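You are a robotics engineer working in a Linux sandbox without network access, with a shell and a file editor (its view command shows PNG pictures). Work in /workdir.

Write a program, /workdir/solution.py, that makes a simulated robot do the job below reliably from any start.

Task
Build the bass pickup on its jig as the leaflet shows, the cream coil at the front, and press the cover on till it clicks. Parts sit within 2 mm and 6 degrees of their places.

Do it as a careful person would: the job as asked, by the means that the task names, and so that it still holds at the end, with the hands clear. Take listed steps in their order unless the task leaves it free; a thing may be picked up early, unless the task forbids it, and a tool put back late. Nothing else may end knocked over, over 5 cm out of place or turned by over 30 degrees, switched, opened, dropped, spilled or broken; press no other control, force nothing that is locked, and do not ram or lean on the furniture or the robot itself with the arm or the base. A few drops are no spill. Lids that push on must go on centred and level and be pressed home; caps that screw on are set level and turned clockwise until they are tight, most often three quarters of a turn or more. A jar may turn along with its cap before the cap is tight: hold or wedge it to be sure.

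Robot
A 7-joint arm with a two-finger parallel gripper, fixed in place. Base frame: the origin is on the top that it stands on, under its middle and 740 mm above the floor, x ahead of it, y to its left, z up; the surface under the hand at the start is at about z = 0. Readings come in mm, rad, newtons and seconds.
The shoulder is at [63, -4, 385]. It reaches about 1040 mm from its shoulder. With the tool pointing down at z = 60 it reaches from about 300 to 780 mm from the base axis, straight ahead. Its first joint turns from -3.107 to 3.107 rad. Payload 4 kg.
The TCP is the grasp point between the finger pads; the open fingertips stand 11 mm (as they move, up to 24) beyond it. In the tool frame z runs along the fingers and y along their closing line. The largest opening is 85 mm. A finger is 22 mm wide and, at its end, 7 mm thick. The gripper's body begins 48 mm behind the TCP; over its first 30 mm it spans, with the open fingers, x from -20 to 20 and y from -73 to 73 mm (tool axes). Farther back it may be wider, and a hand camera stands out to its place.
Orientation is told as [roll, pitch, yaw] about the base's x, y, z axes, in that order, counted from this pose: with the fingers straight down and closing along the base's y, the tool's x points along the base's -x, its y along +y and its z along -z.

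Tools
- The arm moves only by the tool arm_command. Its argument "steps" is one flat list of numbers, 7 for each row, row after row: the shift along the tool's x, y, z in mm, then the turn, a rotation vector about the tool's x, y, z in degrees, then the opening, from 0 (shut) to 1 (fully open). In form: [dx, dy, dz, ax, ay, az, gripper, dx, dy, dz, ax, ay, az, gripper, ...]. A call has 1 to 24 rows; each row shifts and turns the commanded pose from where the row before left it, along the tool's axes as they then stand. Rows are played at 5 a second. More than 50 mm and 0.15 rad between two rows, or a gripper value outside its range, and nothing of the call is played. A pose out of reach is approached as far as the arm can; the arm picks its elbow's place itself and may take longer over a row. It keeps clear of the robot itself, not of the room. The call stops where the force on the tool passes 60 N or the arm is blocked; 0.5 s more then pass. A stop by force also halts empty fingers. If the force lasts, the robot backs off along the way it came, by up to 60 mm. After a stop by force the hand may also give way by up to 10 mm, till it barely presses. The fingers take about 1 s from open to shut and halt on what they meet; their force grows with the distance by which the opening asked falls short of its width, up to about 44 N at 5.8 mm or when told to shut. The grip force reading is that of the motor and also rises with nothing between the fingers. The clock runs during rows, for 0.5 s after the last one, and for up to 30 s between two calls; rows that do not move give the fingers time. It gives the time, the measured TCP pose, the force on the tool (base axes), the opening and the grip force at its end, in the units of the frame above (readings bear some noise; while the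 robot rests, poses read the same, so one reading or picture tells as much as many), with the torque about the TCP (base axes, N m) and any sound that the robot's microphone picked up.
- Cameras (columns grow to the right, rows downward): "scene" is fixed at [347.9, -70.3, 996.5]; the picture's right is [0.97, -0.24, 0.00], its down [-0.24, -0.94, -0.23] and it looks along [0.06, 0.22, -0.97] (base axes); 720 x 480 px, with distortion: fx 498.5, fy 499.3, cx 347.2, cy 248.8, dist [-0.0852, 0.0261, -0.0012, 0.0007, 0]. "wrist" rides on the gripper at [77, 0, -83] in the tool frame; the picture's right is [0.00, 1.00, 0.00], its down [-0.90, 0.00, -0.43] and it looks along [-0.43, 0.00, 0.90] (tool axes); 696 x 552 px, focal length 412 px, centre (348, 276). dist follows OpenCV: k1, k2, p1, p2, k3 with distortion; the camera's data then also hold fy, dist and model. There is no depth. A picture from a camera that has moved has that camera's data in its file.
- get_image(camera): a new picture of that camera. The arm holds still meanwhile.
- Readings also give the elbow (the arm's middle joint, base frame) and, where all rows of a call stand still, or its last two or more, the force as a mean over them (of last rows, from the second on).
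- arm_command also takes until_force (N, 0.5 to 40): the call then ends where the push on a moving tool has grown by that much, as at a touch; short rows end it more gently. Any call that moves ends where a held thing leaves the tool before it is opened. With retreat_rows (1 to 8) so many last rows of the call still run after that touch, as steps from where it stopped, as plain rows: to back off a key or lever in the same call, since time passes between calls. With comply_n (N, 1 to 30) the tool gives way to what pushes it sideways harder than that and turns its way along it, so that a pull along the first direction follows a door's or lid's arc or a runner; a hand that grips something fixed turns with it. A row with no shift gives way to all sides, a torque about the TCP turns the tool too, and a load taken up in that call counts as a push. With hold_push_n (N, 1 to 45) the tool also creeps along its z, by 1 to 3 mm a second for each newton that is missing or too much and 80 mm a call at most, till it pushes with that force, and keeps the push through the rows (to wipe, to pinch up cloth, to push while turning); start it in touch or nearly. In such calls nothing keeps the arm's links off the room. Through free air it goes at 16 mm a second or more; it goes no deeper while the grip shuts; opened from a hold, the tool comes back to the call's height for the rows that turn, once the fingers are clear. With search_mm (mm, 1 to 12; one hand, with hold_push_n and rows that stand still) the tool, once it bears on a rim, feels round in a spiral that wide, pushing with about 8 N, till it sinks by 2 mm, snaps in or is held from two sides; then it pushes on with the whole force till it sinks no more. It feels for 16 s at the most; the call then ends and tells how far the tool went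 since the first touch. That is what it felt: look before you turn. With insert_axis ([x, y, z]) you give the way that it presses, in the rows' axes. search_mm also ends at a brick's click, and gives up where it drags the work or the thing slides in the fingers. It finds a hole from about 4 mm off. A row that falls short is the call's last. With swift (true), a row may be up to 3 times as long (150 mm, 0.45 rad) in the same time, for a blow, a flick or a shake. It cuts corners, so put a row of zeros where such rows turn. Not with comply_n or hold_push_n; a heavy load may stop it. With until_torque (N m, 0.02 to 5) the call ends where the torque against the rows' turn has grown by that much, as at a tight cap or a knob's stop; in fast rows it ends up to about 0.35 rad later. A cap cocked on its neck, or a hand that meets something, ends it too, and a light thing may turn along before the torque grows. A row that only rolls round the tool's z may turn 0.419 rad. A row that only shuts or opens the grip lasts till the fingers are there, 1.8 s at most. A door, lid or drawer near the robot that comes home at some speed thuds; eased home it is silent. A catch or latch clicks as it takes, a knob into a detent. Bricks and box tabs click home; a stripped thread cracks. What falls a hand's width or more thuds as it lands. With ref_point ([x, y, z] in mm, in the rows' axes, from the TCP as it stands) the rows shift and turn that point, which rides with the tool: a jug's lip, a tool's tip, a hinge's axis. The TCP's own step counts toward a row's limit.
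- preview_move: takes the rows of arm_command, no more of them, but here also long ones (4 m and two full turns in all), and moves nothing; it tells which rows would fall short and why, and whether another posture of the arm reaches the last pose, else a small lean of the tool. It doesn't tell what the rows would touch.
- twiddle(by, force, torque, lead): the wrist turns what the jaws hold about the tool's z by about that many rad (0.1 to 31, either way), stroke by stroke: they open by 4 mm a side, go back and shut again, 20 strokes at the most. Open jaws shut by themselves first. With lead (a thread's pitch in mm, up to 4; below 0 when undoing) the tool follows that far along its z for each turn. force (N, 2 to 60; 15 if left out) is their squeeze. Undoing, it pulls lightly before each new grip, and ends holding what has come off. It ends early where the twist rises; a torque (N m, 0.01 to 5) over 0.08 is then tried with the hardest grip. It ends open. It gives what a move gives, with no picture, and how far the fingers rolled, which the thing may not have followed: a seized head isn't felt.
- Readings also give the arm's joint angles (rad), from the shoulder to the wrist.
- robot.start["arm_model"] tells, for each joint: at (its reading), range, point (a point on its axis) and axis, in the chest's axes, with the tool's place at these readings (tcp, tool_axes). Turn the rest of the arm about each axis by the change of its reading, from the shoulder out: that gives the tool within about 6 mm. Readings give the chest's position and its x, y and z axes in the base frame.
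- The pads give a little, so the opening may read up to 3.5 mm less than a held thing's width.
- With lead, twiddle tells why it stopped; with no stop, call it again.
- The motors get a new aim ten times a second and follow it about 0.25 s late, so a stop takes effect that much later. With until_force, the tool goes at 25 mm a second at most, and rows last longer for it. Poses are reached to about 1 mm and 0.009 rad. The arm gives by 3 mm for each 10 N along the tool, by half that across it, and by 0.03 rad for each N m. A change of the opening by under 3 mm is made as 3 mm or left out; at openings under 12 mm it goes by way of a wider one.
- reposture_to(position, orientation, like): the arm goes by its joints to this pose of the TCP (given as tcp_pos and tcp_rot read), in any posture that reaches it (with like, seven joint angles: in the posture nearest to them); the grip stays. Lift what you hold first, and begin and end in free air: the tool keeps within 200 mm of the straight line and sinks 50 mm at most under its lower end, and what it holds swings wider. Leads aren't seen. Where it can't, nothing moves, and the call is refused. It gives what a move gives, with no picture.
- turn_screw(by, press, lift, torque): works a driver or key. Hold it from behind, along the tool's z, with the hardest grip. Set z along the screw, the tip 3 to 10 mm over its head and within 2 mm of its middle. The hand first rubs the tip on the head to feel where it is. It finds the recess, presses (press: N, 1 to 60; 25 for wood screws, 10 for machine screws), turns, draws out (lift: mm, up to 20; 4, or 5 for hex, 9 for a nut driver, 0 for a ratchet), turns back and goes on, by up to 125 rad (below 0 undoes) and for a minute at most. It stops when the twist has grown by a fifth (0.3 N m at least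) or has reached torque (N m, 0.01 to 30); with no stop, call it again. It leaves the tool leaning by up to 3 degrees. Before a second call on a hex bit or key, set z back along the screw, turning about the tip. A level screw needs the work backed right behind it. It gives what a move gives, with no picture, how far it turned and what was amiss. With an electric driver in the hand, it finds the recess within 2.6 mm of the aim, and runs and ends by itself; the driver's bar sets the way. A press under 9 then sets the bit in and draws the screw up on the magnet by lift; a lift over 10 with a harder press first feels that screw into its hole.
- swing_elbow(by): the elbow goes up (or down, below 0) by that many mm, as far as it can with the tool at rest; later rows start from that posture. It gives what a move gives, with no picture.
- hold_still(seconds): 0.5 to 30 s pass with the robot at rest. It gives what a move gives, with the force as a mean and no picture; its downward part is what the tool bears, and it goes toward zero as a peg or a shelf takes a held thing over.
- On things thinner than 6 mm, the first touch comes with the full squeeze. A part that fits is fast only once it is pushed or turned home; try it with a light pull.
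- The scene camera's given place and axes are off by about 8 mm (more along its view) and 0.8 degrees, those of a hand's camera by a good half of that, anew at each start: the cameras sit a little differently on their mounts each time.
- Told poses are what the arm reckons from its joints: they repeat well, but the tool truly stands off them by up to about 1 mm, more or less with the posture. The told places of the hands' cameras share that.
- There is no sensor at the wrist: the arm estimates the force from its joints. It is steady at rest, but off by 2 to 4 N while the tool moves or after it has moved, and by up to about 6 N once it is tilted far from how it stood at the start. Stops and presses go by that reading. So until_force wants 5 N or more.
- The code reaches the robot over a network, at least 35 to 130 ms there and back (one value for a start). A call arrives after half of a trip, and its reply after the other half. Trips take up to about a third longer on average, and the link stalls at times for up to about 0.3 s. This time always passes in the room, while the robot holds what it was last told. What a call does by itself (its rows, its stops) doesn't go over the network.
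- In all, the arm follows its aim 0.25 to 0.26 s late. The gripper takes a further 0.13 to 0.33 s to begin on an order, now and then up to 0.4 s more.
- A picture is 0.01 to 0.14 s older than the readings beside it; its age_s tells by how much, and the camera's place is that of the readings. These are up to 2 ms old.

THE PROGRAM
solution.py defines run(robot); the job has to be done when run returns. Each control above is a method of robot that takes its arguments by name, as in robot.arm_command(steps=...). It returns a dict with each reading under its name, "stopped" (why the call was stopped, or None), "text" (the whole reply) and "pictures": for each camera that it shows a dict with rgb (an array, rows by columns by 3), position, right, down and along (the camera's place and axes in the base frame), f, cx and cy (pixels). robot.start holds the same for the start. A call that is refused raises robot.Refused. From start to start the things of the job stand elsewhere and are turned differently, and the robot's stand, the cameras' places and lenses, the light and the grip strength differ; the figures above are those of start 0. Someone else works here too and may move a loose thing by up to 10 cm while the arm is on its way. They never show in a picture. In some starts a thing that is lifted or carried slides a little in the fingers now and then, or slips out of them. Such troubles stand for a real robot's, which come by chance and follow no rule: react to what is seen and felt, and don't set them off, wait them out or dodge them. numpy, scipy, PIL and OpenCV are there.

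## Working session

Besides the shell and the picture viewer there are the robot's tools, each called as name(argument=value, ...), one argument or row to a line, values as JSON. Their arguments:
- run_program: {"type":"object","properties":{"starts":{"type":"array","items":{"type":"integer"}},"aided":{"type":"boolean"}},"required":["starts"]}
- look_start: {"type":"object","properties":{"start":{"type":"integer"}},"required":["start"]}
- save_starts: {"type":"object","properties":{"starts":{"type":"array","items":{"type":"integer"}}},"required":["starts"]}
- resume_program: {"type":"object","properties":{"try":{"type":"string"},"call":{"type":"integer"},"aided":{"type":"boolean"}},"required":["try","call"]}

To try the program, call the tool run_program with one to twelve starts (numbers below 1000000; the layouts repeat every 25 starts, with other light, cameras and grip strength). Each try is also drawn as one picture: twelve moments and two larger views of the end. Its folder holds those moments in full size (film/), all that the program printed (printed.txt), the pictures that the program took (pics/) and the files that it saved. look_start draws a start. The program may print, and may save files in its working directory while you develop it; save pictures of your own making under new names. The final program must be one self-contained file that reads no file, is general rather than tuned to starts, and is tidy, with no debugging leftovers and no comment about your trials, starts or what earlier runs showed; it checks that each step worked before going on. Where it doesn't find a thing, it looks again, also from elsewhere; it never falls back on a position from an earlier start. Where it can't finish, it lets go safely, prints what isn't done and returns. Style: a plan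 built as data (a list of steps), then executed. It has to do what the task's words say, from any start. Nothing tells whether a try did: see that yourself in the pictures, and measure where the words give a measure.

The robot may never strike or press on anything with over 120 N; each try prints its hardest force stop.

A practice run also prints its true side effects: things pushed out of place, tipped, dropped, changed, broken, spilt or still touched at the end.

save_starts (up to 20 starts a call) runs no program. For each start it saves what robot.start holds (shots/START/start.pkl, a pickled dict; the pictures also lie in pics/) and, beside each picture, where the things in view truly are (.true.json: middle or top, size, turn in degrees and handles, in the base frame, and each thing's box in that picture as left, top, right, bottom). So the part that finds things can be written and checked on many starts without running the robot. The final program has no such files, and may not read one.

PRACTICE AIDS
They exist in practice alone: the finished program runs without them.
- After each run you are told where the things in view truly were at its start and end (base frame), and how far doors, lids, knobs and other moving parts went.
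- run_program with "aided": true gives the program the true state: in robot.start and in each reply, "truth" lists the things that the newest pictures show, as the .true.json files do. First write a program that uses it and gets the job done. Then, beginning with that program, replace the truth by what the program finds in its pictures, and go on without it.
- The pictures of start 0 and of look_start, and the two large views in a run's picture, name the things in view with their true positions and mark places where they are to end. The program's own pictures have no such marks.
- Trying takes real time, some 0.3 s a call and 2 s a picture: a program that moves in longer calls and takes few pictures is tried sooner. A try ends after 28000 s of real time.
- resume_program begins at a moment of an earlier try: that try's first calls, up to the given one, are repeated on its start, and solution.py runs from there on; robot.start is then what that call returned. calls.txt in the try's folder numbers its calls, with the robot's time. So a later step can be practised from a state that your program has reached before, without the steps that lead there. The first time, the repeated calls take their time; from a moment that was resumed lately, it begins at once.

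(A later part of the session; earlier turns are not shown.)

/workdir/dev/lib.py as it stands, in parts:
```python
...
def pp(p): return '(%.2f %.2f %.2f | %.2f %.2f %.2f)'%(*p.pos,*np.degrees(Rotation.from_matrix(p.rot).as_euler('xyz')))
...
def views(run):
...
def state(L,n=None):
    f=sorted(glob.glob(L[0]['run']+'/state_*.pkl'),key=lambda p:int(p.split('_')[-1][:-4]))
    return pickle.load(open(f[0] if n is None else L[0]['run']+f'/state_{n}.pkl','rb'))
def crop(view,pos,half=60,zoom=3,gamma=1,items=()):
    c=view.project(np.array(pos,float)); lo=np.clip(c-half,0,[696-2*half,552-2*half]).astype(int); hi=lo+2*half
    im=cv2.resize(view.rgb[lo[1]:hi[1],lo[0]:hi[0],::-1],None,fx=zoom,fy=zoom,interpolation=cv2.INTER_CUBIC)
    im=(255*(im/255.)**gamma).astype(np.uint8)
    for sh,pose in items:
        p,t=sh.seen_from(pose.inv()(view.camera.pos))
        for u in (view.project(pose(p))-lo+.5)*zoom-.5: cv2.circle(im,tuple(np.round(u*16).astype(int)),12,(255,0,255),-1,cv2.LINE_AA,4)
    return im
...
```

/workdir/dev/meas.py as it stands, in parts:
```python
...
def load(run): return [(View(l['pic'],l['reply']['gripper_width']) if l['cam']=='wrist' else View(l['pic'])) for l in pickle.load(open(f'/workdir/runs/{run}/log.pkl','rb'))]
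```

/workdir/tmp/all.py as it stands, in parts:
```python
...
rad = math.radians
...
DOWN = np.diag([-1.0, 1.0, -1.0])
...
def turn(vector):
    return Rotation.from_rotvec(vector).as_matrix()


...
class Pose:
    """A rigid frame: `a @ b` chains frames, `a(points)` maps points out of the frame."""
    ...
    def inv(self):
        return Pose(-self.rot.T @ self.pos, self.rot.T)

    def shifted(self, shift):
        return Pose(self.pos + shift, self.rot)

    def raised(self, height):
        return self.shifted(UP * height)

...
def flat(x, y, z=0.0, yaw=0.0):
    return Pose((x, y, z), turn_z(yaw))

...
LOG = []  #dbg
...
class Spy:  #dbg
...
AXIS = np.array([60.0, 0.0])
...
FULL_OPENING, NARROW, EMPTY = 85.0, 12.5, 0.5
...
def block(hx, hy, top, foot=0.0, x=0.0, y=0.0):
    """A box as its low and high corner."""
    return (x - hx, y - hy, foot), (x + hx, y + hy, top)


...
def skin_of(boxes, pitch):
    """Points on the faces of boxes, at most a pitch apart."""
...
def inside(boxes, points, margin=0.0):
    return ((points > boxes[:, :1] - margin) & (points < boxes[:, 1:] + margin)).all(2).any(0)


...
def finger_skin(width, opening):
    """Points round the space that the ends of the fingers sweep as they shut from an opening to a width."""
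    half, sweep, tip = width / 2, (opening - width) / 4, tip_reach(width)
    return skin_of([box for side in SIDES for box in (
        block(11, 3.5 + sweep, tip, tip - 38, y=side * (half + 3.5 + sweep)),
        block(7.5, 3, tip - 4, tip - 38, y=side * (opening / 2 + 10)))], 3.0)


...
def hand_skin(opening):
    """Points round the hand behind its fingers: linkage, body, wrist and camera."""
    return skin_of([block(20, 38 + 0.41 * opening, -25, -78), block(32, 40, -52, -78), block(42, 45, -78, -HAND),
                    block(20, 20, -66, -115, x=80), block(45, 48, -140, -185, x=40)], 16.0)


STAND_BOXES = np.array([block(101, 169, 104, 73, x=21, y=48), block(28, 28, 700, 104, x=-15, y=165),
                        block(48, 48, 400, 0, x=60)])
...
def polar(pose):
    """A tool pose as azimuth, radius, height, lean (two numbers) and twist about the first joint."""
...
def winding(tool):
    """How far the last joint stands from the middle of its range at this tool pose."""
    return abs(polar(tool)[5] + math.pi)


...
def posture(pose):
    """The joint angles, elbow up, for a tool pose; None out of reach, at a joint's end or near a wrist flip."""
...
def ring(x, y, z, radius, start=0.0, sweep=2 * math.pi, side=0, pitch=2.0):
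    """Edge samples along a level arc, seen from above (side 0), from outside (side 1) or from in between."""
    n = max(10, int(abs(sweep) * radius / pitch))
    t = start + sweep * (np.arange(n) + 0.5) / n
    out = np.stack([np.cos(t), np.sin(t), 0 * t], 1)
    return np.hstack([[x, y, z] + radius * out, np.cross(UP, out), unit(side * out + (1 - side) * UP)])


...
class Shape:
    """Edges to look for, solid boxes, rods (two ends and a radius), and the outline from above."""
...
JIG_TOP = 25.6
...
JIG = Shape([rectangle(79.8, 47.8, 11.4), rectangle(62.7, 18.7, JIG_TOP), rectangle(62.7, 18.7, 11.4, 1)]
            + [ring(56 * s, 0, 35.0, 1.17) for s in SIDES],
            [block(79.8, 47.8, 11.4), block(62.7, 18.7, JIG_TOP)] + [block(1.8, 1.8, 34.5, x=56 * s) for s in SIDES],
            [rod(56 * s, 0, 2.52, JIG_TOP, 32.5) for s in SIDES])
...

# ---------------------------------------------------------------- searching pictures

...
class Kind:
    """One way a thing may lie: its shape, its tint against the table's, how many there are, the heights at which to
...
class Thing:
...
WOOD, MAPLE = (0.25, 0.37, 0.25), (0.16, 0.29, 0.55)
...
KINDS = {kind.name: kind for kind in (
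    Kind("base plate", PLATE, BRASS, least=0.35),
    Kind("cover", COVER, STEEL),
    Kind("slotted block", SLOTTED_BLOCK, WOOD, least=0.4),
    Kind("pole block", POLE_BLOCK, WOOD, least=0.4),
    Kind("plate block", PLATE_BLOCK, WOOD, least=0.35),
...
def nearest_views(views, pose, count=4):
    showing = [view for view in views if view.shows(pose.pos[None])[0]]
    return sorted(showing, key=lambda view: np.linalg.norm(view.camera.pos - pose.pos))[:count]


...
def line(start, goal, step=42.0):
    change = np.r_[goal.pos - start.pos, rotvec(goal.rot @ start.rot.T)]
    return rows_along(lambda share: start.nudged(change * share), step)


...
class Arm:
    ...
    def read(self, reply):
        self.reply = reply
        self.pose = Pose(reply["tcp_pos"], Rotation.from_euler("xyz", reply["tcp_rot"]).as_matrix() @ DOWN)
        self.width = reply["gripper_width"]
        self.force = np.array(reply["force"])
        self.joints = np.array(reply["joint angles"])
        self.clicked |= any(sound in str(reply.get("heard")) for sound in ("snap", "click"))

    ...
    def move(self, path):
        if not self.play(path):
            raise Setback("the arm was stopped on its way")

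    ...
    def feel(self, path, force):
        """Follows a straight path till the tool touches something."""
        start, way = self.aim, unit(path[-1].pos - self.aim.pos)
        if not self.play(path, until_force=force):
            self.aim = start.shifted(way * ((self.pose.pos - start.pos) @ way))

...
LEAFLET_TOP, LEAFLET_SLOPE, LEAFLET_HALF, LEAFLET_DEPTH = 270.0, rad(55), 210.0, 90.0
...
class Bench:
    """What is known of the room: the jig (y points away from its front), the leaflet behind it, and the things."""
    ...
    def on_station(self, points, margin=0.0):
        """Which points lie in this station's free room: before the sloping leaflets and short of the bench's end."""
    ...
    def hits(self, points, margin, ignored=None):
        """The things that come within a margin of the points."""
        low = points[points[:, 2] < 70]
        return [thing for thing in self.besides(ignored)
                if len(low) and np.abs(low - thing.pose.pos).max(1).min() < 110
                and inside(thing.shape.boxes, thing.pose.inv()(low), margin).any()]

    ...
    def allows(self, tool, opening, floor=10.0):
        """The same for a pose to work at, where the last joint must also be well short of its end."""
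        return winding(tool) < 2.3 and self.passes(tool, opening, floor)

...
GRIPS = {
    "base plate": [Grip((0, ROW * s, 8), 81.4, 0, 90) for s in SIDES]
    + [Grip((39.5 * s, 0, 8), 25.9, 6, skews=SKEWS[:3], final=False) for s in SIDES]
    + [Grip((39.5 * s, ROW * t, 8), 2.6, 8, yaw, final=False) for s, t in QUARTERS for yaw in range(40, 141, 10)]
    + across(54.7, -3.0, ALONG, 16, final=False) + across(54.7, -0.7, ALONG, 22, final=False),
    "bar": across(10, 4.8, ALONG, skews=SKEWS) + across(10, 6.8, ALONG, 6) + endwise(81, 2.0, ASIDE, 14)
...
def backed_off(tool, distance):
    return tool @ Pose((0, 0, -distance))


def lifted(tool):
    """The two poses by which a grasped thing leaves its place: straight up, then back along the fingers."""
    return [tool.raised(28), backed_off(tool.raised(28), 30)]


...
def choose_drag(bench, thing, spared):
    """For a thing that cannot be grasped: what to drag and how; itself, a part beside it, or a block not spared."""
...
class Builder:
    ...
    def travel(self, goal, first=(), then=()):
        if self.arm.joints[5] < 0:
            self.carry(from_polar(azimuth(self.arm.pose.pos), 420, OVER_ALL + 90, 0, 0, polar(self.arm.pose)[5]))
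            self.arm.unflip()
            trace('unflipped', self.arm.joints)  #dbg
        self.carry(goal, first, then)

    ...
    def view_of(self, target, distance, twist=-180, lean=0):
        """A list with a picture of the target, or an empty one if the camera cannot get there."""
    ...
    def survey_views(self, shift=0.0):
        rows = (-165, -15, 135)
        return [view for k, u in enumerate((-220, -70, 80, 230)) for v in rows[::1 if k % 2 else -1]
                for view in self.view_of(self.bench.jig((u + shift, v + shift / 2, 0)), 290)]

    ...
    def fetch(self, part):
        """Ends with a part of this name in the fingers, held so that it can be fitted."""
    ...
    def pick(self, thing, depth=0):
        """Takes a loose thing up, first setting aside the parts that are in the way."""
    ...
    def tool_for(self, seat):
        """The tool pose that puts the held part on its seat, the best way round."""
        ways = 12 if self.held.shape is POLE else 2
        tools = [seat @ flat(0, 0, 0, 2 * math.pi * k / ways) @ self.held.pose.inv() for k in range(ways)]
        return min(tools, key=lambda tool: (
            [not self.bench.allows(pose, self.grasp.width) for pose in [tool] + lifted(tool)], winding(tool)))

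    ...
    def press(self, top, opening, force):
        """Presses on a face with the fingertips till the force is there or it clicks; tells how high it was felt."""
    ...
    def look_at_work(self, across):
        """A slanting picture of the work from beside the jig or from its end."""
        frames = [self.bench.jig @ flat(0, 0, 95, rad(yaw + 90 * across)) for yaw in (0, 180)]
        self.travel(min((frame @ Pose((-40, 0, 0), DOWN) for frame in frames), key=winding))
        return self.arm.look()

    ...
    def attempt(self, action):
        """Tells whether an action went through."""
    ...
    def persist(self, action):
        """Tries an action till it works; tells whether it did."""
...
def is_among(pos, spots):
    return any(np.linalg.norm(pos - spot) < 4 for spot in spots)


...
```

```bash
cd /workdir; cat > dev/mc.py <<'E'
"""planner-only Monte Carlo on synthetic layouts: python dev/mc.py FIRST LAST [-v]"""
exec(open('/workdir/dev/lib.py').read())
VERB='-v' in sys.argv
TR=[]
def trace(*a):
    TR.append(' '.join(str(x) for x in a))
    if VERB: print(*a)
def checkpoint(*a): pass
D=pickle.load(open('/workdir/tmp/lay.pkl','rb'))
LAY={k:[(n,Pose(p,r)) for n,p,r in v[1]] for k,v in D.items()}
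STANDS=[(-620,-45)]*4+[(-670,-45),(-720,-45),(-520,-45),(-420,-45),(-320,0),(-320,0),(-420,0),(-520,0),(-620,0),(-320,-90),(-420,-90),(-520,-90),(-620,-90),(-420,45),(-520,45),(-320,45),(-620,45),(-320,-45)]
def layout(seed):
    rng=np.random.default_rng(seed); u,yaw=STANDS[rng.integers(len(STANDS))]
    jig=flat(0,0,0,rad(yaw))@flat(-u,230); b=Bench(); b.jig=jig
    b.leaflet=jig@flat(rng.uniform(-50,120),rng.uniform(178,230),0,rad(rng.uniform(-6,6))); b.leaflet_half=222
    sheet = Shape([np.zeros((0, 9))], [block(222, 160, 0.5)])
    b.fixed=[Thing(Kind("leaflet", sheet, None), b.leaflet @ Pose(rot=turn([LEAFLET_SLOPE, 0, 0])) @ flat(0, 162))]
    b.built=[Thing(Kind("jig",JIG,WOOD),jig)]
    def ok(ts):
        for t in ts:
            pts=t.pose(skin_of(t.shape.boxes,4.))
            if b.hits(pts,0.5) or not b.on_station(pts,2).all(): return False
            r=np.linalg.norm(t.pose.pos[:2]-AXIS)
            if t.kind.name in GRIPS and not 140<r<900: return False
            if t.kind.name in GRIPS and inside(STAND_BOXES[:1],t.pose.pos[None]*(1,1,0)+(0,0,90),30).any(): return False
        return True
    def add(names,jit,turnby,pick=None):
        for _ in range(300):
            it=[(n,p) for n,p in LAY[rng.integers(25)] if n in names]
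            if pick: it=pick(it)
            if not it or {n for n,p in it}!=set(names): continue
            c=it[0][1].pos*(1,1,0); m=flat(*(c[:2]+rng.normal(0,jit,2)),0,rad(rng.normal(0,turnby)))@flat(*-c[:2])
            ts=[Thing(KINDS[n],jig@m@p) for n,p in it]
            if ok(ts): b.loose+=ts; return True
        return False
    level=lambda it:[(n,flat(*p.pos[:2],0,p.yaw)) for n,p in it[:1]]
    one=lambda it:level([it[rng.integers(len(it))]]) if it else []
    add(['tray'],0,0); add(['pole block'],2,1); add(['slotted block','spacer'],6,3)
    def leaning(it):
        d=dict(it)
        if len(d)<2: return []
        if np.linalg.norm(d['base plate'].pos-d['plate block'].pos)<110 and d['base plate'].tilt>.03: return it
        return [(n,flat(*p.pos[:2],0,p.yaw)) for n,p in it]
    good=add(['base plate','plate block'],15,15,leaning)
    for n in ('cover','cream coil','black coil','bar'): good&=add([n],15,25,level)
    for k in range(8):
        if rng.random()<.03:
            good&=add(['pole piece'],20,180,one); t=b.loose.pop(); l=Thing(KINDS['lying pole piece'],t.pose); b.loose.append(l if ok([l]) else t)
        else: good&=add(['pole piece'],20,180,one)
    return b if good else None
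class FakeArm(Arm):
    def __init__(s):
        s.pose=s.aim=Pose((393,322,250),DOWN); s.opening=s.width=85.; s.joints=posture(s.pose); s.lately=s.pose.pos; s.clicked=False; s.force=np.zeros(3); s.reply={'time':0}
    def play(s,path,**o):
        for it in path:
            if isinstance(it,Pose):
                s.pose=s.aim=it; j=posture(it)
                if j is not None: j[6]=polar(it)[5]+math.pi; s.joints=j
            else: s.opening=min(it,85.); s.width=max(s.opening,B.grasp.width if B.held else 0)
        return True
    def raise_elbow(s): pass
    def look(s): return 1
class Sim(Builder):
    def __init__(s,bench):
        global Arm
        A,Arm=Arm,lambda r:FakeArm(); super().__init__(type('R',(),dict(Refused=KeyError,n=0))); Arm=A; s.bench=bench
    def learn_bench(s):
        b=s.bench; leaflet,b.leaflet=b.leaflet,None
        v=s.view_of(b.jig.pos,410)+s.view_of(b.jig((0,150,0)),410); b.leaflet=leaflet
        if len(v)<2: trace('NOTE high views',len(v))
        v=[x for tw,le in ((-270, 0), (-225, 22), (-180, 0), (-135, -15), (-90, 0)) for x in s.view_of(b.jig((0,0,20)),190,tw,le)]
        if len(v)<5: trace('NOTE close views',len(v))
        s.press(b.jig.raised(JIG_TOP),NARROW,5)
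        v=s.survey_views()
        if len(v)<11: trace('NOTE survey views',len(v))
    def take_stock(s,views,centre=None,radius=np.inf):
        for t in s.bench.loose:
            if centre is None or np.linalg.norm(t.pose.pos-centre)<radius: t.failed_grasps=[]
    def confirm(s,t): pass
    def measure_held(s): return None
    def take(s,thing,grasp):
        trace('take',thing.kind.name,pp(s.bench.jig.inv()@thing.pose),'r',round(np.linalg.norm(thing.pose.pos[:2]-AXIS)),'tilt',round(np.degrees(grasp.tool.tilt)),grasp.direct)
        s.travel(backed_off(grasp.tool,55),[grasp.opening],[backed_off(grasp.tool,30)]); s.arm.move([grasp.tool])
        s.bench.loose.remove(thing); s.held,s.taken,s.grasp=Thing(grasp.kind,grasp.held),thing,grasp
        s.arm.move([0.]+lifted(grasp.tool))
    def let_go(s,spare):
        if s.aside: s.arm.pose=s.arm.aim=s.arm.aim.raised(3)
        return super().let_go(spare)
    aside=False
    def set_aside(s):
        s.aside=True
        try: return super().set_aside()
        finally: s.aside=False
    def make_room(s,thing):
        if not is_among(thing.pose.pos,s.cramped_spots): return s.cramped_spots.append(thing.pose.pos)
        mover,start,end=choose_drag(s.bench,thing,s.dragged); trace('drag',mover and mover.kind.name)
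        if mover is not None:
            s.dragged.append(mover.kind); s.travel(start.raised(12),[0.]); s.arm.move([end,end.raised(30)]); mover.pose=mover.pose.shifted(end.pos-start.pos)
    def seat_of(s,step,view=None,in_view=None): return super().seat_of(step)
    def lower(s,step,seat):
        t=s.tool_for(seat)
        if not all(s.bench.allows(p,s.grasp.width) for p in [t]+lifted(t)): trace('NOTE seat pose not allowed',step.text)
        s.arm.move([t]); return s.let_go(4.5)
    tuck_in=snap_on=lower
    def is_seated(s,*a): return True
    def inspect(s,step): s.look_at_work(True); s.unchecked.discard(step); return True,[]
    def recheck_strips(s): s.jolted=False
def trial(seed):
    global B
    b=layout(seed); TR.clear()
    if b is None: return
    B=Sim(b); t=time.time()
    if B.persist(B.learn_bench):
        while B.steps_left and B.persist(B.do_next_step): pass
    B.persist(B.withdraw)
    from collections import Counter
    c=Counter(l[:48] for l in TR if l.startswith(('SETBACK','NOTE','drag')))
    if c or B.steps_left: print(seed,'FAIL' if B.steps_left else 'ok',(round(b.jig.inv()((0,0,0))[0]),round(np.degrees(b.jig.yaw))),dict(c),'%.0fs'%(time.time()-t),flush=True)
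    return not B.steps_left
if __name__=='__main__':
    R=[trial(s) for s in range(int(sys.argv[1]),int(sys.argv[2]))]
    print('ok',R.count(True),'fail',R.count(False))
E
export OMP_NUM_THREADS=1; time timeout 500 python dev/mc.py 0 12
```

```text
Traceback (most recent call last):
  File "/workdir/dev/mc.py", line 121, in <module>
    R=[trial(s) for s in range(int(sys.argv[1]),int(sys.argv[2]))]
       ~~~~~^^^
  File "/workdir/dev/mc.py", line 114, in trial
    while B.steps_left and B.persist(B.do_next_step): pass
                           ~~~~~~~~~^^^^^^^^^^^^^^^^
  File "/workdir/tmp/all.py", line 1831, in persist
    if self.attempt(action):
       ~~~~~~~~~~~~^^^^^^^^
  File "/workdir/tmp/all.py", line 1817, in attempt
    action()
    ~~~~~~^^
  File "/workdir/tmp/all.py", line 1801, in do_next_step
    thing = getattr(self, step.way)(step, self.aim_at(step))
                                          ~~~~~~~~~~~^^^^^^
  File "/workdir/tmp/all.py", line 1615, in aim_at
    seat = self.seat_of(step, view, Thing(self.held.kind, view.tool @ self.held.pose))
                                                          ^^^^^^^^^
AttributeError: 'NoneType' object has no attribute 'tool'

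real	0m1.596s
user	0m1.519s
sys	0m0.076s
```

```bash
cd /workdir; sed -i 's/def measure_held(s): return None/def measure_held(s): return type("V",(),dict(tool=s.arm.pose))/' dev/mc.py; export OMP_NUM_THREADS=1; time timeout 500 python dev/mc.py 0 12
```

```text
4 ok (-520, -90) {'SETBACK no way to grasp the bar': 2, 'drag bar': 1} 72s
5 ok (-420, -90) {'SETBACK no way to grasp the black coil': 2, 'drag black coil': 1} 47s
6 ok (-320, 0) {'NOTE seat pose not allowed ceramic bar into the ': 1, 'NOTE seat pose not allowed spacer into the front': 1, 'NOTE seat pose not allowed cream coil onto the f': 1, 'NOTE seat pose not allowed black coil onto the b': 1, 'NOTE seat pose not allowed pole piece into hole ': 4, 'NOTE seat pose not allowed cover on till it clic': 1} 18s
9 ok (-320, 0) {'NOTE seat pose not allowed base plate onto the j': 1, 'NOTE seat pose not allowed cream coil onto the f': 1, 'NOTE seat pose not allowed black coil onto the b': 1, 'NOTE seat pose not allowed pole piece into hole ': 2, 'NOTE seat pose not allowed cover on till it clic': 1} 21s
ok 12 fail 0
real	4m28.437s
user	4m28.273s
sys	0m0.118s
```

```bash
cd /workdir; export OMP_NUM_THREADS=1; (nohup python dev/mc.py 12 140 > tmp/mc1.txt 2>&1 &); cat > tmp/m5.py <<'E'
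import sys; sys.argv=['x']
src=open('/workdir/dev/mc.py').read().replace("if __name__=='__main__':","if 0:")
exec(src)
def lower(s,step,seat):
    t=s.tool_for(seat); b=s.bench
    for p in [t]+lifted(t):
        if not b.allows(p,s.grasp.width):
            hand=p(hand_skin(round(s.grasp.width)))
            print(step.text[:30],pp(b.jig.inv()@p@Pose(rot=DOWN)),'wind %.2f'%winding(p),posture(p) is not None,b.on_station(hand,4).all(),not inside(STAND_BOXES,hand,6).any(), posture(p)); break
    s.arm.move([t]); return s.let_go(4.5)
Sim.lower=Sim.tuck_in=Sim.snap_on=lower
trial(6); trial(9)
E
python tmp/m5.py
```

```text
ceramic bar into the middle ch (0.00 0.00 57.39 | 0.00 0.00 180.00) wind 0.72 False True True None
spacer into the front channel (0.00 -20.90 56.99 | 0.00 0.00 180.00) wind 0.68 False True True None
cream coil onto the front post (0.00 -11.65 64.85 | 0.00 0.00 180.00) wind 0.70 False True True None
black coil onto the back posts (0.00 11.65 70.05 | 0.00 0.00 180.00) wind 0.75 False True True None
pole piece into hole 1 of the  (-28.50 -11.65 66.09 | 0.00 0.00 -150.00) wind 0.23 False True True None
pole piece into hole 4 of the  (28.50 -11.65 66.09 | 0.00 0.00 -150.00) wind 0.12 False True True None
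pole piece into hole 1 of the  (-28.50 11.65 66.09 | 0.00 0.00 -120.00) wind 0.24 False True True None
pole piece into hole 2 of the  (-9.50 11.65 66.09 | 0.00 0.00 -150.00) wind 0.24 False True True None
cover on till it clicks (0.00 0.00 55.49 | 0.00 0.00 180.00) wind 0.72 False True True None
base plate onto the jig's pins (0.00 11.65 45.87 | 0.00 0.00 -90.00) wind 0.82 False True True None
cream coil onto the front post (0.00 -11.65 64.85 | 0.00 0.00 180.00) wind 0.70 False True True None
black coil onto the back posts (0.00 11.65 70.05 | 0.00 0.00 180.00) wind 0.75 False True True None
pole piece into hole 2 of the  (-9.50 11.65 66.09 | 0.00 0.00 -150.00) wind 0.24 False True True None
pole piece into hole 3 of the  (9.50 11.65 66.09 | 0.00 0.00 -150.00) wind 0.21 False True True None
cover on till it clicks (0.00 0.00 55.49 | 0.00 0.00 180.00) wind 0.72 False True True None
```

```bash
cd /workdir; grep -n "#dbg" dev/core.py | cut -c1-220; cat dev/mk.sh; cat tmp/mc1.txt | grep -v "seat pose"
```

```text
77:import pickle, time  #dbg
78:LOG = []  #dbg
79:def trace(*a):  #dbg
80:    with open('trace.txt', 'a') as f: print(*a, file=f)  #dbg
81:def pp(p): return '(%.2f %.2f %.2f | %.2f %.2f %.2f)' % (*p.pos, *np.degrees(Rotation.from_matrix(p.rot).as_euler('xyz')))  #dbg
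82:np.set_printoptions(precision=2, suppress=True, linewidth=200)  #dbg
83:class Spy:  #dbg
84:    def __init__(self, robot): self.robot, self.n, self.start, self.Refused = robot, 0, robot.start, robot.Refused  #dbg
85:    def __getattr__(self, name):  #dbg
86:        def call(**k):  #dbg
87:            r = getattr(self.robot, name)(**k); self.n += 1  #dbg
88:            extra = [l for l in r['text'].split('\n') if l.split(':')[0] not in r or l.startswith('sound')] if name != 'get_image' else []  #dbg
89:            if r.get('heard'): trace('   heard', self.n, r['heard'])  #dbg
90:            if extra or (r['stopped'] and 'as much as was asked' not in r['stopped']): trace('   !', self.n, r.get('time'), r['stopped'], [l for l in extra if l != r['stopped']], {a: b for a, b in r.items() if 'search
91:            return r  #dbg
92:        return call  #dbg
93:def checkpoint(b, step, tool=None):  #dbg
94:    P = lambda p: None if p is None else (p.pos, p.rot)  #dbg
95:    T = lambda ts: [(t.kind.name, P(t.pose)) for t in ts if t]  #dbg
96:    g = getattr(b, 'grasp', None)  #dbg
97:    pickle.dump(dict(jig=P(b.bench.jig), leaflet=P(b.bench.leaflet), hue=b.bench.hue, mount=P(b.arm.mount), aim=P(b.arm.aim), opening=b.arm.opening, loose=T(b.bench.loose), built=T(b.bench.built), held=T([b.held]), gr
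98:    trace('  ckpt', b.robot.n)  #dbg
#!/bin/bash
cd /workdir/dev; for n in $(cat ORDER) "$@"; do cat $n.py; done > ../solution.py; python -m py_compile ../solution.py && wc -l ../solution.py
```

```bash
cd /workdir; cat > dev/scr.py <<'E'
import os, glob  #dbg
def scramble(robot):  #dbg
    rng = np.random.default_rng(); b = Builder(robot); b.persist(b.learn_bench); bench = b.bench; jig = bench.jig  #dbg
    U = rng.uniform; sg = lambda: rng.choice([-1, 1])  #dbg
    def get(name, near=True):  #dbg
        t = next(t for t in bench.loose if t.kind.name == name)  #dbg
        if name in GRIPS and (np.linalg.norm(t.pose.pos[:2] - AXIS) > 700 or t.pose.pos[2] > 3): b.pick(t); t = b.set_aside()  #dbg
        bench.loose.remove(t); bench.fixed.append(t); return t  #dbg
    def put(part, poses):  #dbg
        b.fetch(part); b.measure_held()  #dbg
        for _ in range(300):  #dbg
            pose, base = poses(); tool = b.tool_for(pose); body = pose(skin_of(b.held.shape.boxes, 4.0))  #dbg
            if bench.allows(tool, b.grasp.width) and bench.on_station(body, 5).all() and not bench.hits(body * (1, 1, 0.3), 1, base) and not bench.hits(tool(finger_skin(b.grasp.width, b.grasp.width + 8)), 0.5): break  #dbg
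        else: b.set_aside(); return print('  not placed')  #dbg
        b.travel(tool.raised(15)); b.arm.feel(line(b.arm.aim, tool, 2.0), 5); t = b.let_go(8); bench.fixed.append(t)  #dbg
    def on(name, part, fn):  #dbg
        base = bench.built[0] if name == 'jig' else get(name)  #dbg
        put(part, lambda: (flat(*base.pose.pos, base.pose.yaw) @ fn(), base))  #dbg
    A = lambda: U(0, 2 * math.pi)  #dbg
    cases = {  #dbg
        'pole in cover': (('cover',), lambda: on('cover', 'pole piece', lambda: flat(U(-34, 34), U(-14, 14), 4))),  #dbg
        'pole in block': (('pole block',), lambda: on('pole block', 'pole piece', lambda: flat(rng.choice([-48, -16, 16, 48]), 17 * sg(), 15))),  #dbg
        'pole on board': (('jig',), lambda: on('jig', 'pole piece', lambda: flat(U(-76, 76), U(36, 44) * sg(), 12))),  #dbg
        'pole on coil': (('cream coil',), lambda: on('cream coil', 'pole piece', lambda: flat(U(-38, 38), U(-6, 6), 11.5))),  #dbg
        'pole on bar': (('bar',), lambda: on('bar', 'pole piece', lambda: flat(U(-36, 36), U(-2, 2), 10.5))),  #dbg
        'bar on board': (('bar', 'jig'), lambda: on('jig', 'bar', lambda: flat(U(-70, 70), U(50, 80) * sg(), 12, A()))),  #dbg
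        'bar on coil': (('bar', 'black coil'), lambda: on('black coil', 'bar', lambda: flat(U(-35, 35), U(-30, 30), 11.5, A()))),  #dbg
        'bar on slotted': (('bar', 'slotted block'), lambda: on('slotted block', 'bar', lambda: flat(U(55, 85), U(-20, 20), 12.5, U(-.5, .5)))),  #dbg
        'plate on bar': (('bar', 'base plate'), lambda: on('bar', 'base plate', lambda: flat(U(-40, 40), U(-30, 30), 14, A()))),  #dbg
        'plate on board': (('jig', 'base plate'), lambda: on('jig', 'base plate', lambda: flat(U(-90, 90), U(55, 90) * sg(), 15, A()))),  #dbg
        'plate on slotted': (('slotted block', 'base plate'), lambda: on('slotted block', 'base plate', lambda: flat(U(70, 105), U(-40, 40), 16, A()))),  #dbg
        'plate on coil': (('black coil', 'base plate'), lambda: on('black coil', 'base plate', lambda: flat(U(-50, 50), U(-40, 40), 15, A()))),  #dbg
    }  #dbg
    used, n = set(), 0  #dbg
    for name in sorted(rng.permutation([c for c in cases if not ONLY or c in ONLY]), key=lambda c: 0):  #dbg
        if used & set(cases[name][0]) or n == 3: continue  #dbg
        used |= set(cases[name][0]); n += 1; print('SCR', name)  #dbg
        try:  #dbg
            if not b.attempt(cases[name][1]): print('  setback'); b.attempt(b.recover); b.held and b.attempt(b.set_aside)  #dbg
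        except StopIteration: print('  no base')  #dbg
    b.persist(b.withdraw); b.arm.move(line(b.arm.aim, b.arm.aim.raised(140)))  #dbg
    return {**b.arm.reply, 'pictures': robot.get_image(camera='wrist')['pictures']}  #dbg
ONLY = ()  #dbg
_run2 = run  #dbg
class Later:  #dbg
    def __init__(self, robot, start): self.robot, self.start = robot, start  #dbg
    def __getattr__(self, name): return getattr(self.robot, name)  #dbg
def run(robot):  #dbg
    spy = Spy(robot); start = scramble(spy); print('pre calls', spy.n)  #dbg
    os.rename('trace.txt', 'pre.txt'); LOG.clear()  #dbg
    _run2(Later(robot, start))  #dbg
E
dev/mk.sh scr; cat > tmp/v2.py <<'E'
exec(open('/workdir/dev/lib.py').read())
V,L=views('055_start224')
s=state(L); t=[Pose(*p) for n,p in s['loose'] if n=='pole block'][0]
v=nearest_views(V[:19],t)[0]
pts=[t@flat(x,y,16) for x in (-48,-16,16,48) for y in (-17,17)]
cv2.imwrite('tmp/a.png',crop(v,t.pos,110,2,1,[(Shape([ring(0,0,0,5.)],[block(.1,.1,-1,-2)]),p) for p in pts]))
E
python tmp/v2.py
```

```text
1928 ../solution.py
```

View /workdir/tmp/a.png

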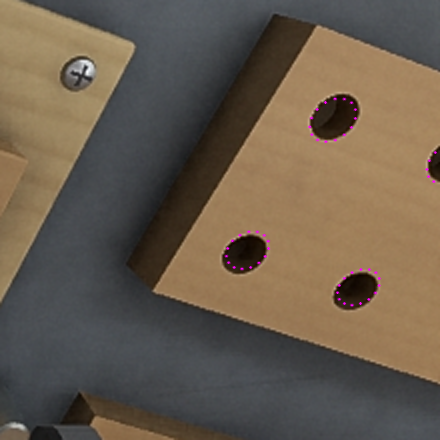

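run_program(
  starts=[254,255],
  aided=true,
)

```text
start 254: the program ran to its end; ended at 846 s after 386 calls; force stops 0; side effects: none; picture: runs/058_start254/film.png
truly, at the start (base frame, mm): pickup base plate middle [737.0, -238.0, 18.0], turned 142.0 degrees; ceramic bar middle [402.0, -340.0, 5.0], turned 7.0 degrees; maple spacer middle [545.0, -138.0, 14.0], turned -45.0 degrees; cream coil middle [857.0, -315.0, 6.0], turned -63.0 degrees; maple spacer middle [593.0, -90.0, 14.0], turned -45.0 degrees; black coil middle [767.0, -252.0, 6.0], turned -67.0 degrees; pole piece middle [441.0, -399.0, 12.0], turned 8.0 degrees; pole piece middle [513.0, -382.0, 12.0], turned 129.0 degrees; pole piece middle [591.0, -137.0, 21.0], turned 84.0 degrees; pole piece middle [655.0, -135.0, 12.0], turned -31.0 degrees; pole piece middle [658.0, -176.0, 12.0], turned 145.0 degrees; pole piece middle [515.0, -309.0, 12.0], turned -58.0 degrees; pole piece middle [526.0, -177.0, 12.0], turned -38.0 degrees; pole piece middle [579.0, -402.0, 12.0], turned -32.0 degrees; pickup cover middle [829.0, -420.0, 12.0], turned -40.0 degrees; scrap tray middle [428.0, -57.0, 11.0], turned -45.0 degrees
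truly, at the end (base frame, mm): pickup base plate middle [637.0, -311.0, 36.0], turned 135.0 degrees; ceramic bar middle [637.0, -312.0, 34.0], turned -45.0 degrees; cream coil middle [628.0, -320.0, 45.0], turned -45.0 degrees; maple spacer middle [652.0, -297.0, 34.0], turned -45.0 degrees; black coil middle [645.0, -303.0, 45.0], turned -45.0 degrees; pole piece middle [665.0, -323.0, 41.0], turned 39.0 degrees; pole piece middle [635.0, -326.0, 41.0], turned 149.0 degrees; pole piece middle [638.0, -296.0, 41.0], turned 89.0 degrees; pole piece middle [625.0, -283.0, 41.0], turned -34.0 degrees; pole piece middle [621.0, -313.0, 41.0], turned 148.0 degrees; pole piece middle [608.0, -299.0, 41.0], turned -101.0 degrees; pole piece middle [648.0, -340.0, 41.0], turned -100.0 degrees; pole piece middle [652.0, -310.0, 41.0], turned 14.0 degrees; pickup cover middle [637.0, -311.0, 41.0], turned -45.0 degrees; pole block middle [491.0, -208.0, 8.0], turned -45.0 degrees; plate block middle [725.0, -470.0, 8.0], turned -45.0 degrees
SCR plate on bar
SCR pole in block
SCR pole on board
pre calls 80
The pickup is built.

start 255: the program ran to its end; ended at 1027 s after 479 calls; force stops 0; side effects: none; picture: runs/058_start255/film.png
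truly, at the start (base frame, mm): pickup base plate middle [118.0, -673.0, 10.0], turned 59.0 degrees; ceramic bar middle [137.0, -480.0, 5.0], turned 71.0 degrees; maple spacer middle [293.0, -239.0, 14.0], turned -90.0 degrees; cream coil middle [358.0, -590.0, 6.0], turned -109.0 degrees; maple spacer middle [361.0, -239.0, 14.0], turned -90.0 degrees; black coil middle [341.0, -362.0, 6.0], turned 73.0 degrees; pole piece middle [40.0, -411.0, 12.0], turned 6.0 degrees; pole piece middle [250.0, -317.0, 12.0], turned 175.0 degrees; pole piece middle [26.0, -314.0, 12.0], turned -37.0 degrees; pole piece middle [157.0, -370.0, 12.0], turned 119.0 degrees; pole piece middle [62.0, -551.0, 12.0], turned 171.0 degrees; pole piece middle [251.0, -533.0, 12.0], turned -177.0 degrees; pole piece middle [104.0, -288.0, 12.0], turned -159.0 degrees; pole piece middle [430.0, -255.0, 12.0], turned 180.0 degrees; pickup cover middle [283.0, -611.0, 12.0], turned -98.0 degrees; slotted block middle [327.0, -239.0, 6.0], turned -90.0 degrees
truly, at the end (base frame, mm): pickup base plate middle [230.0, -420.0, 36.0], turned 90.0 degrees; ceramic bar middle [230.0, -420.0, 34.0], turned 90.0 degrees; cream coil middle [218.0, -420.0, 45.0], turned -90.0 degrees; black coil middle [242.0, -420.0, 45.0], turned 90.0 degrees; pole piece middle [242.0, -392.0, 41.0], turned 45.0 degrees; pole piece middle [219.0, -392.0, 41.0], turned 94.0 degrees; pole piece middle [242.0, -430.0, 41.0], turned -9.0 degrees; pole piece middle [219.0, -430.0, 41.0], turned 138.0 degrees; pole piece middle [242.0, -411.0, 41.0], turned -164.0 degrees; pole piece middle [219.0, -411.0, 41.0], turned -158.0 degrees; pole piece middle [219.0, -449.0, 41.0], turned -142.0 degrees; pole piece middle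 [242.0, -449.0, 41.0], turned 128.0 degrees; pickup cover middle [230.0, -420.0, 41.0], turned -90.0 degrees; pole block middle [200.0, -244.0, 8.0], turned -90.0 degrees; plate block middle [184.0, -612.0, 8.0], turned -78.0 degrees; slotted block middle [327.0, -239.0, 6.0], turned -90.0 degrees
SCR pole on bar
SCR plate on coil
SCR pole on board
pre calls 78
The pickup is built.
```

```bash
cd /workdir; cat > dev/sum.sh <<'E'
#!/bin/bash
# sum.sh RUN: setbacks per start
for d in /workdir/runs/$1_*; do echo "$(basename $d) $(grep SCR $d/printed.txt | sed 's/SCR //' | tr '\n' ',') | $(grep "^SETBACK\|^LOST\|^drag" $d/trace.txt | sed 's/SETBACK //; s/ \[.*//; s/ (.*//; s/pole piece/pole/; s/the //g' | cut -c1-50 | uniq -c | sed 's/^ *1 //; s/^ *//' | tr '\n' ';' | cut -c1-${W:-330})"; done
E
chmod +x dev/sum.sh; dev/sum.sh 058; grep -v "seat pose" tmp/mc1.txt
```

```text
058_start254 plate on bar,pole in block,pole on board, | no way to grasp bar;
058_start255 pole on bar,plate on coil,pole on board, | base plate is not where it was;arm was stopped on its way;LOST spacer;arm was stopped on its way;LOST spacer;2 fingers missed spacer;flat spacer is not where it was;
22 ok (-620, -90) {'SETBACK no way to grasp the cream coil': 2, 'drag cream coil': 1} 56s
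37 ok (-620, -45) {'SETBACK no way to grasp the cream coil': 2, 'drag cream coil': 1} 17s
38 FAIL (-720, -45) {'SETBACK no free way for the arm': 14} 26s
74 ok (-670, -45) {'SETBACK no way to grasp the cream coil': 2, 'drag cream coil': 1} 22s
```

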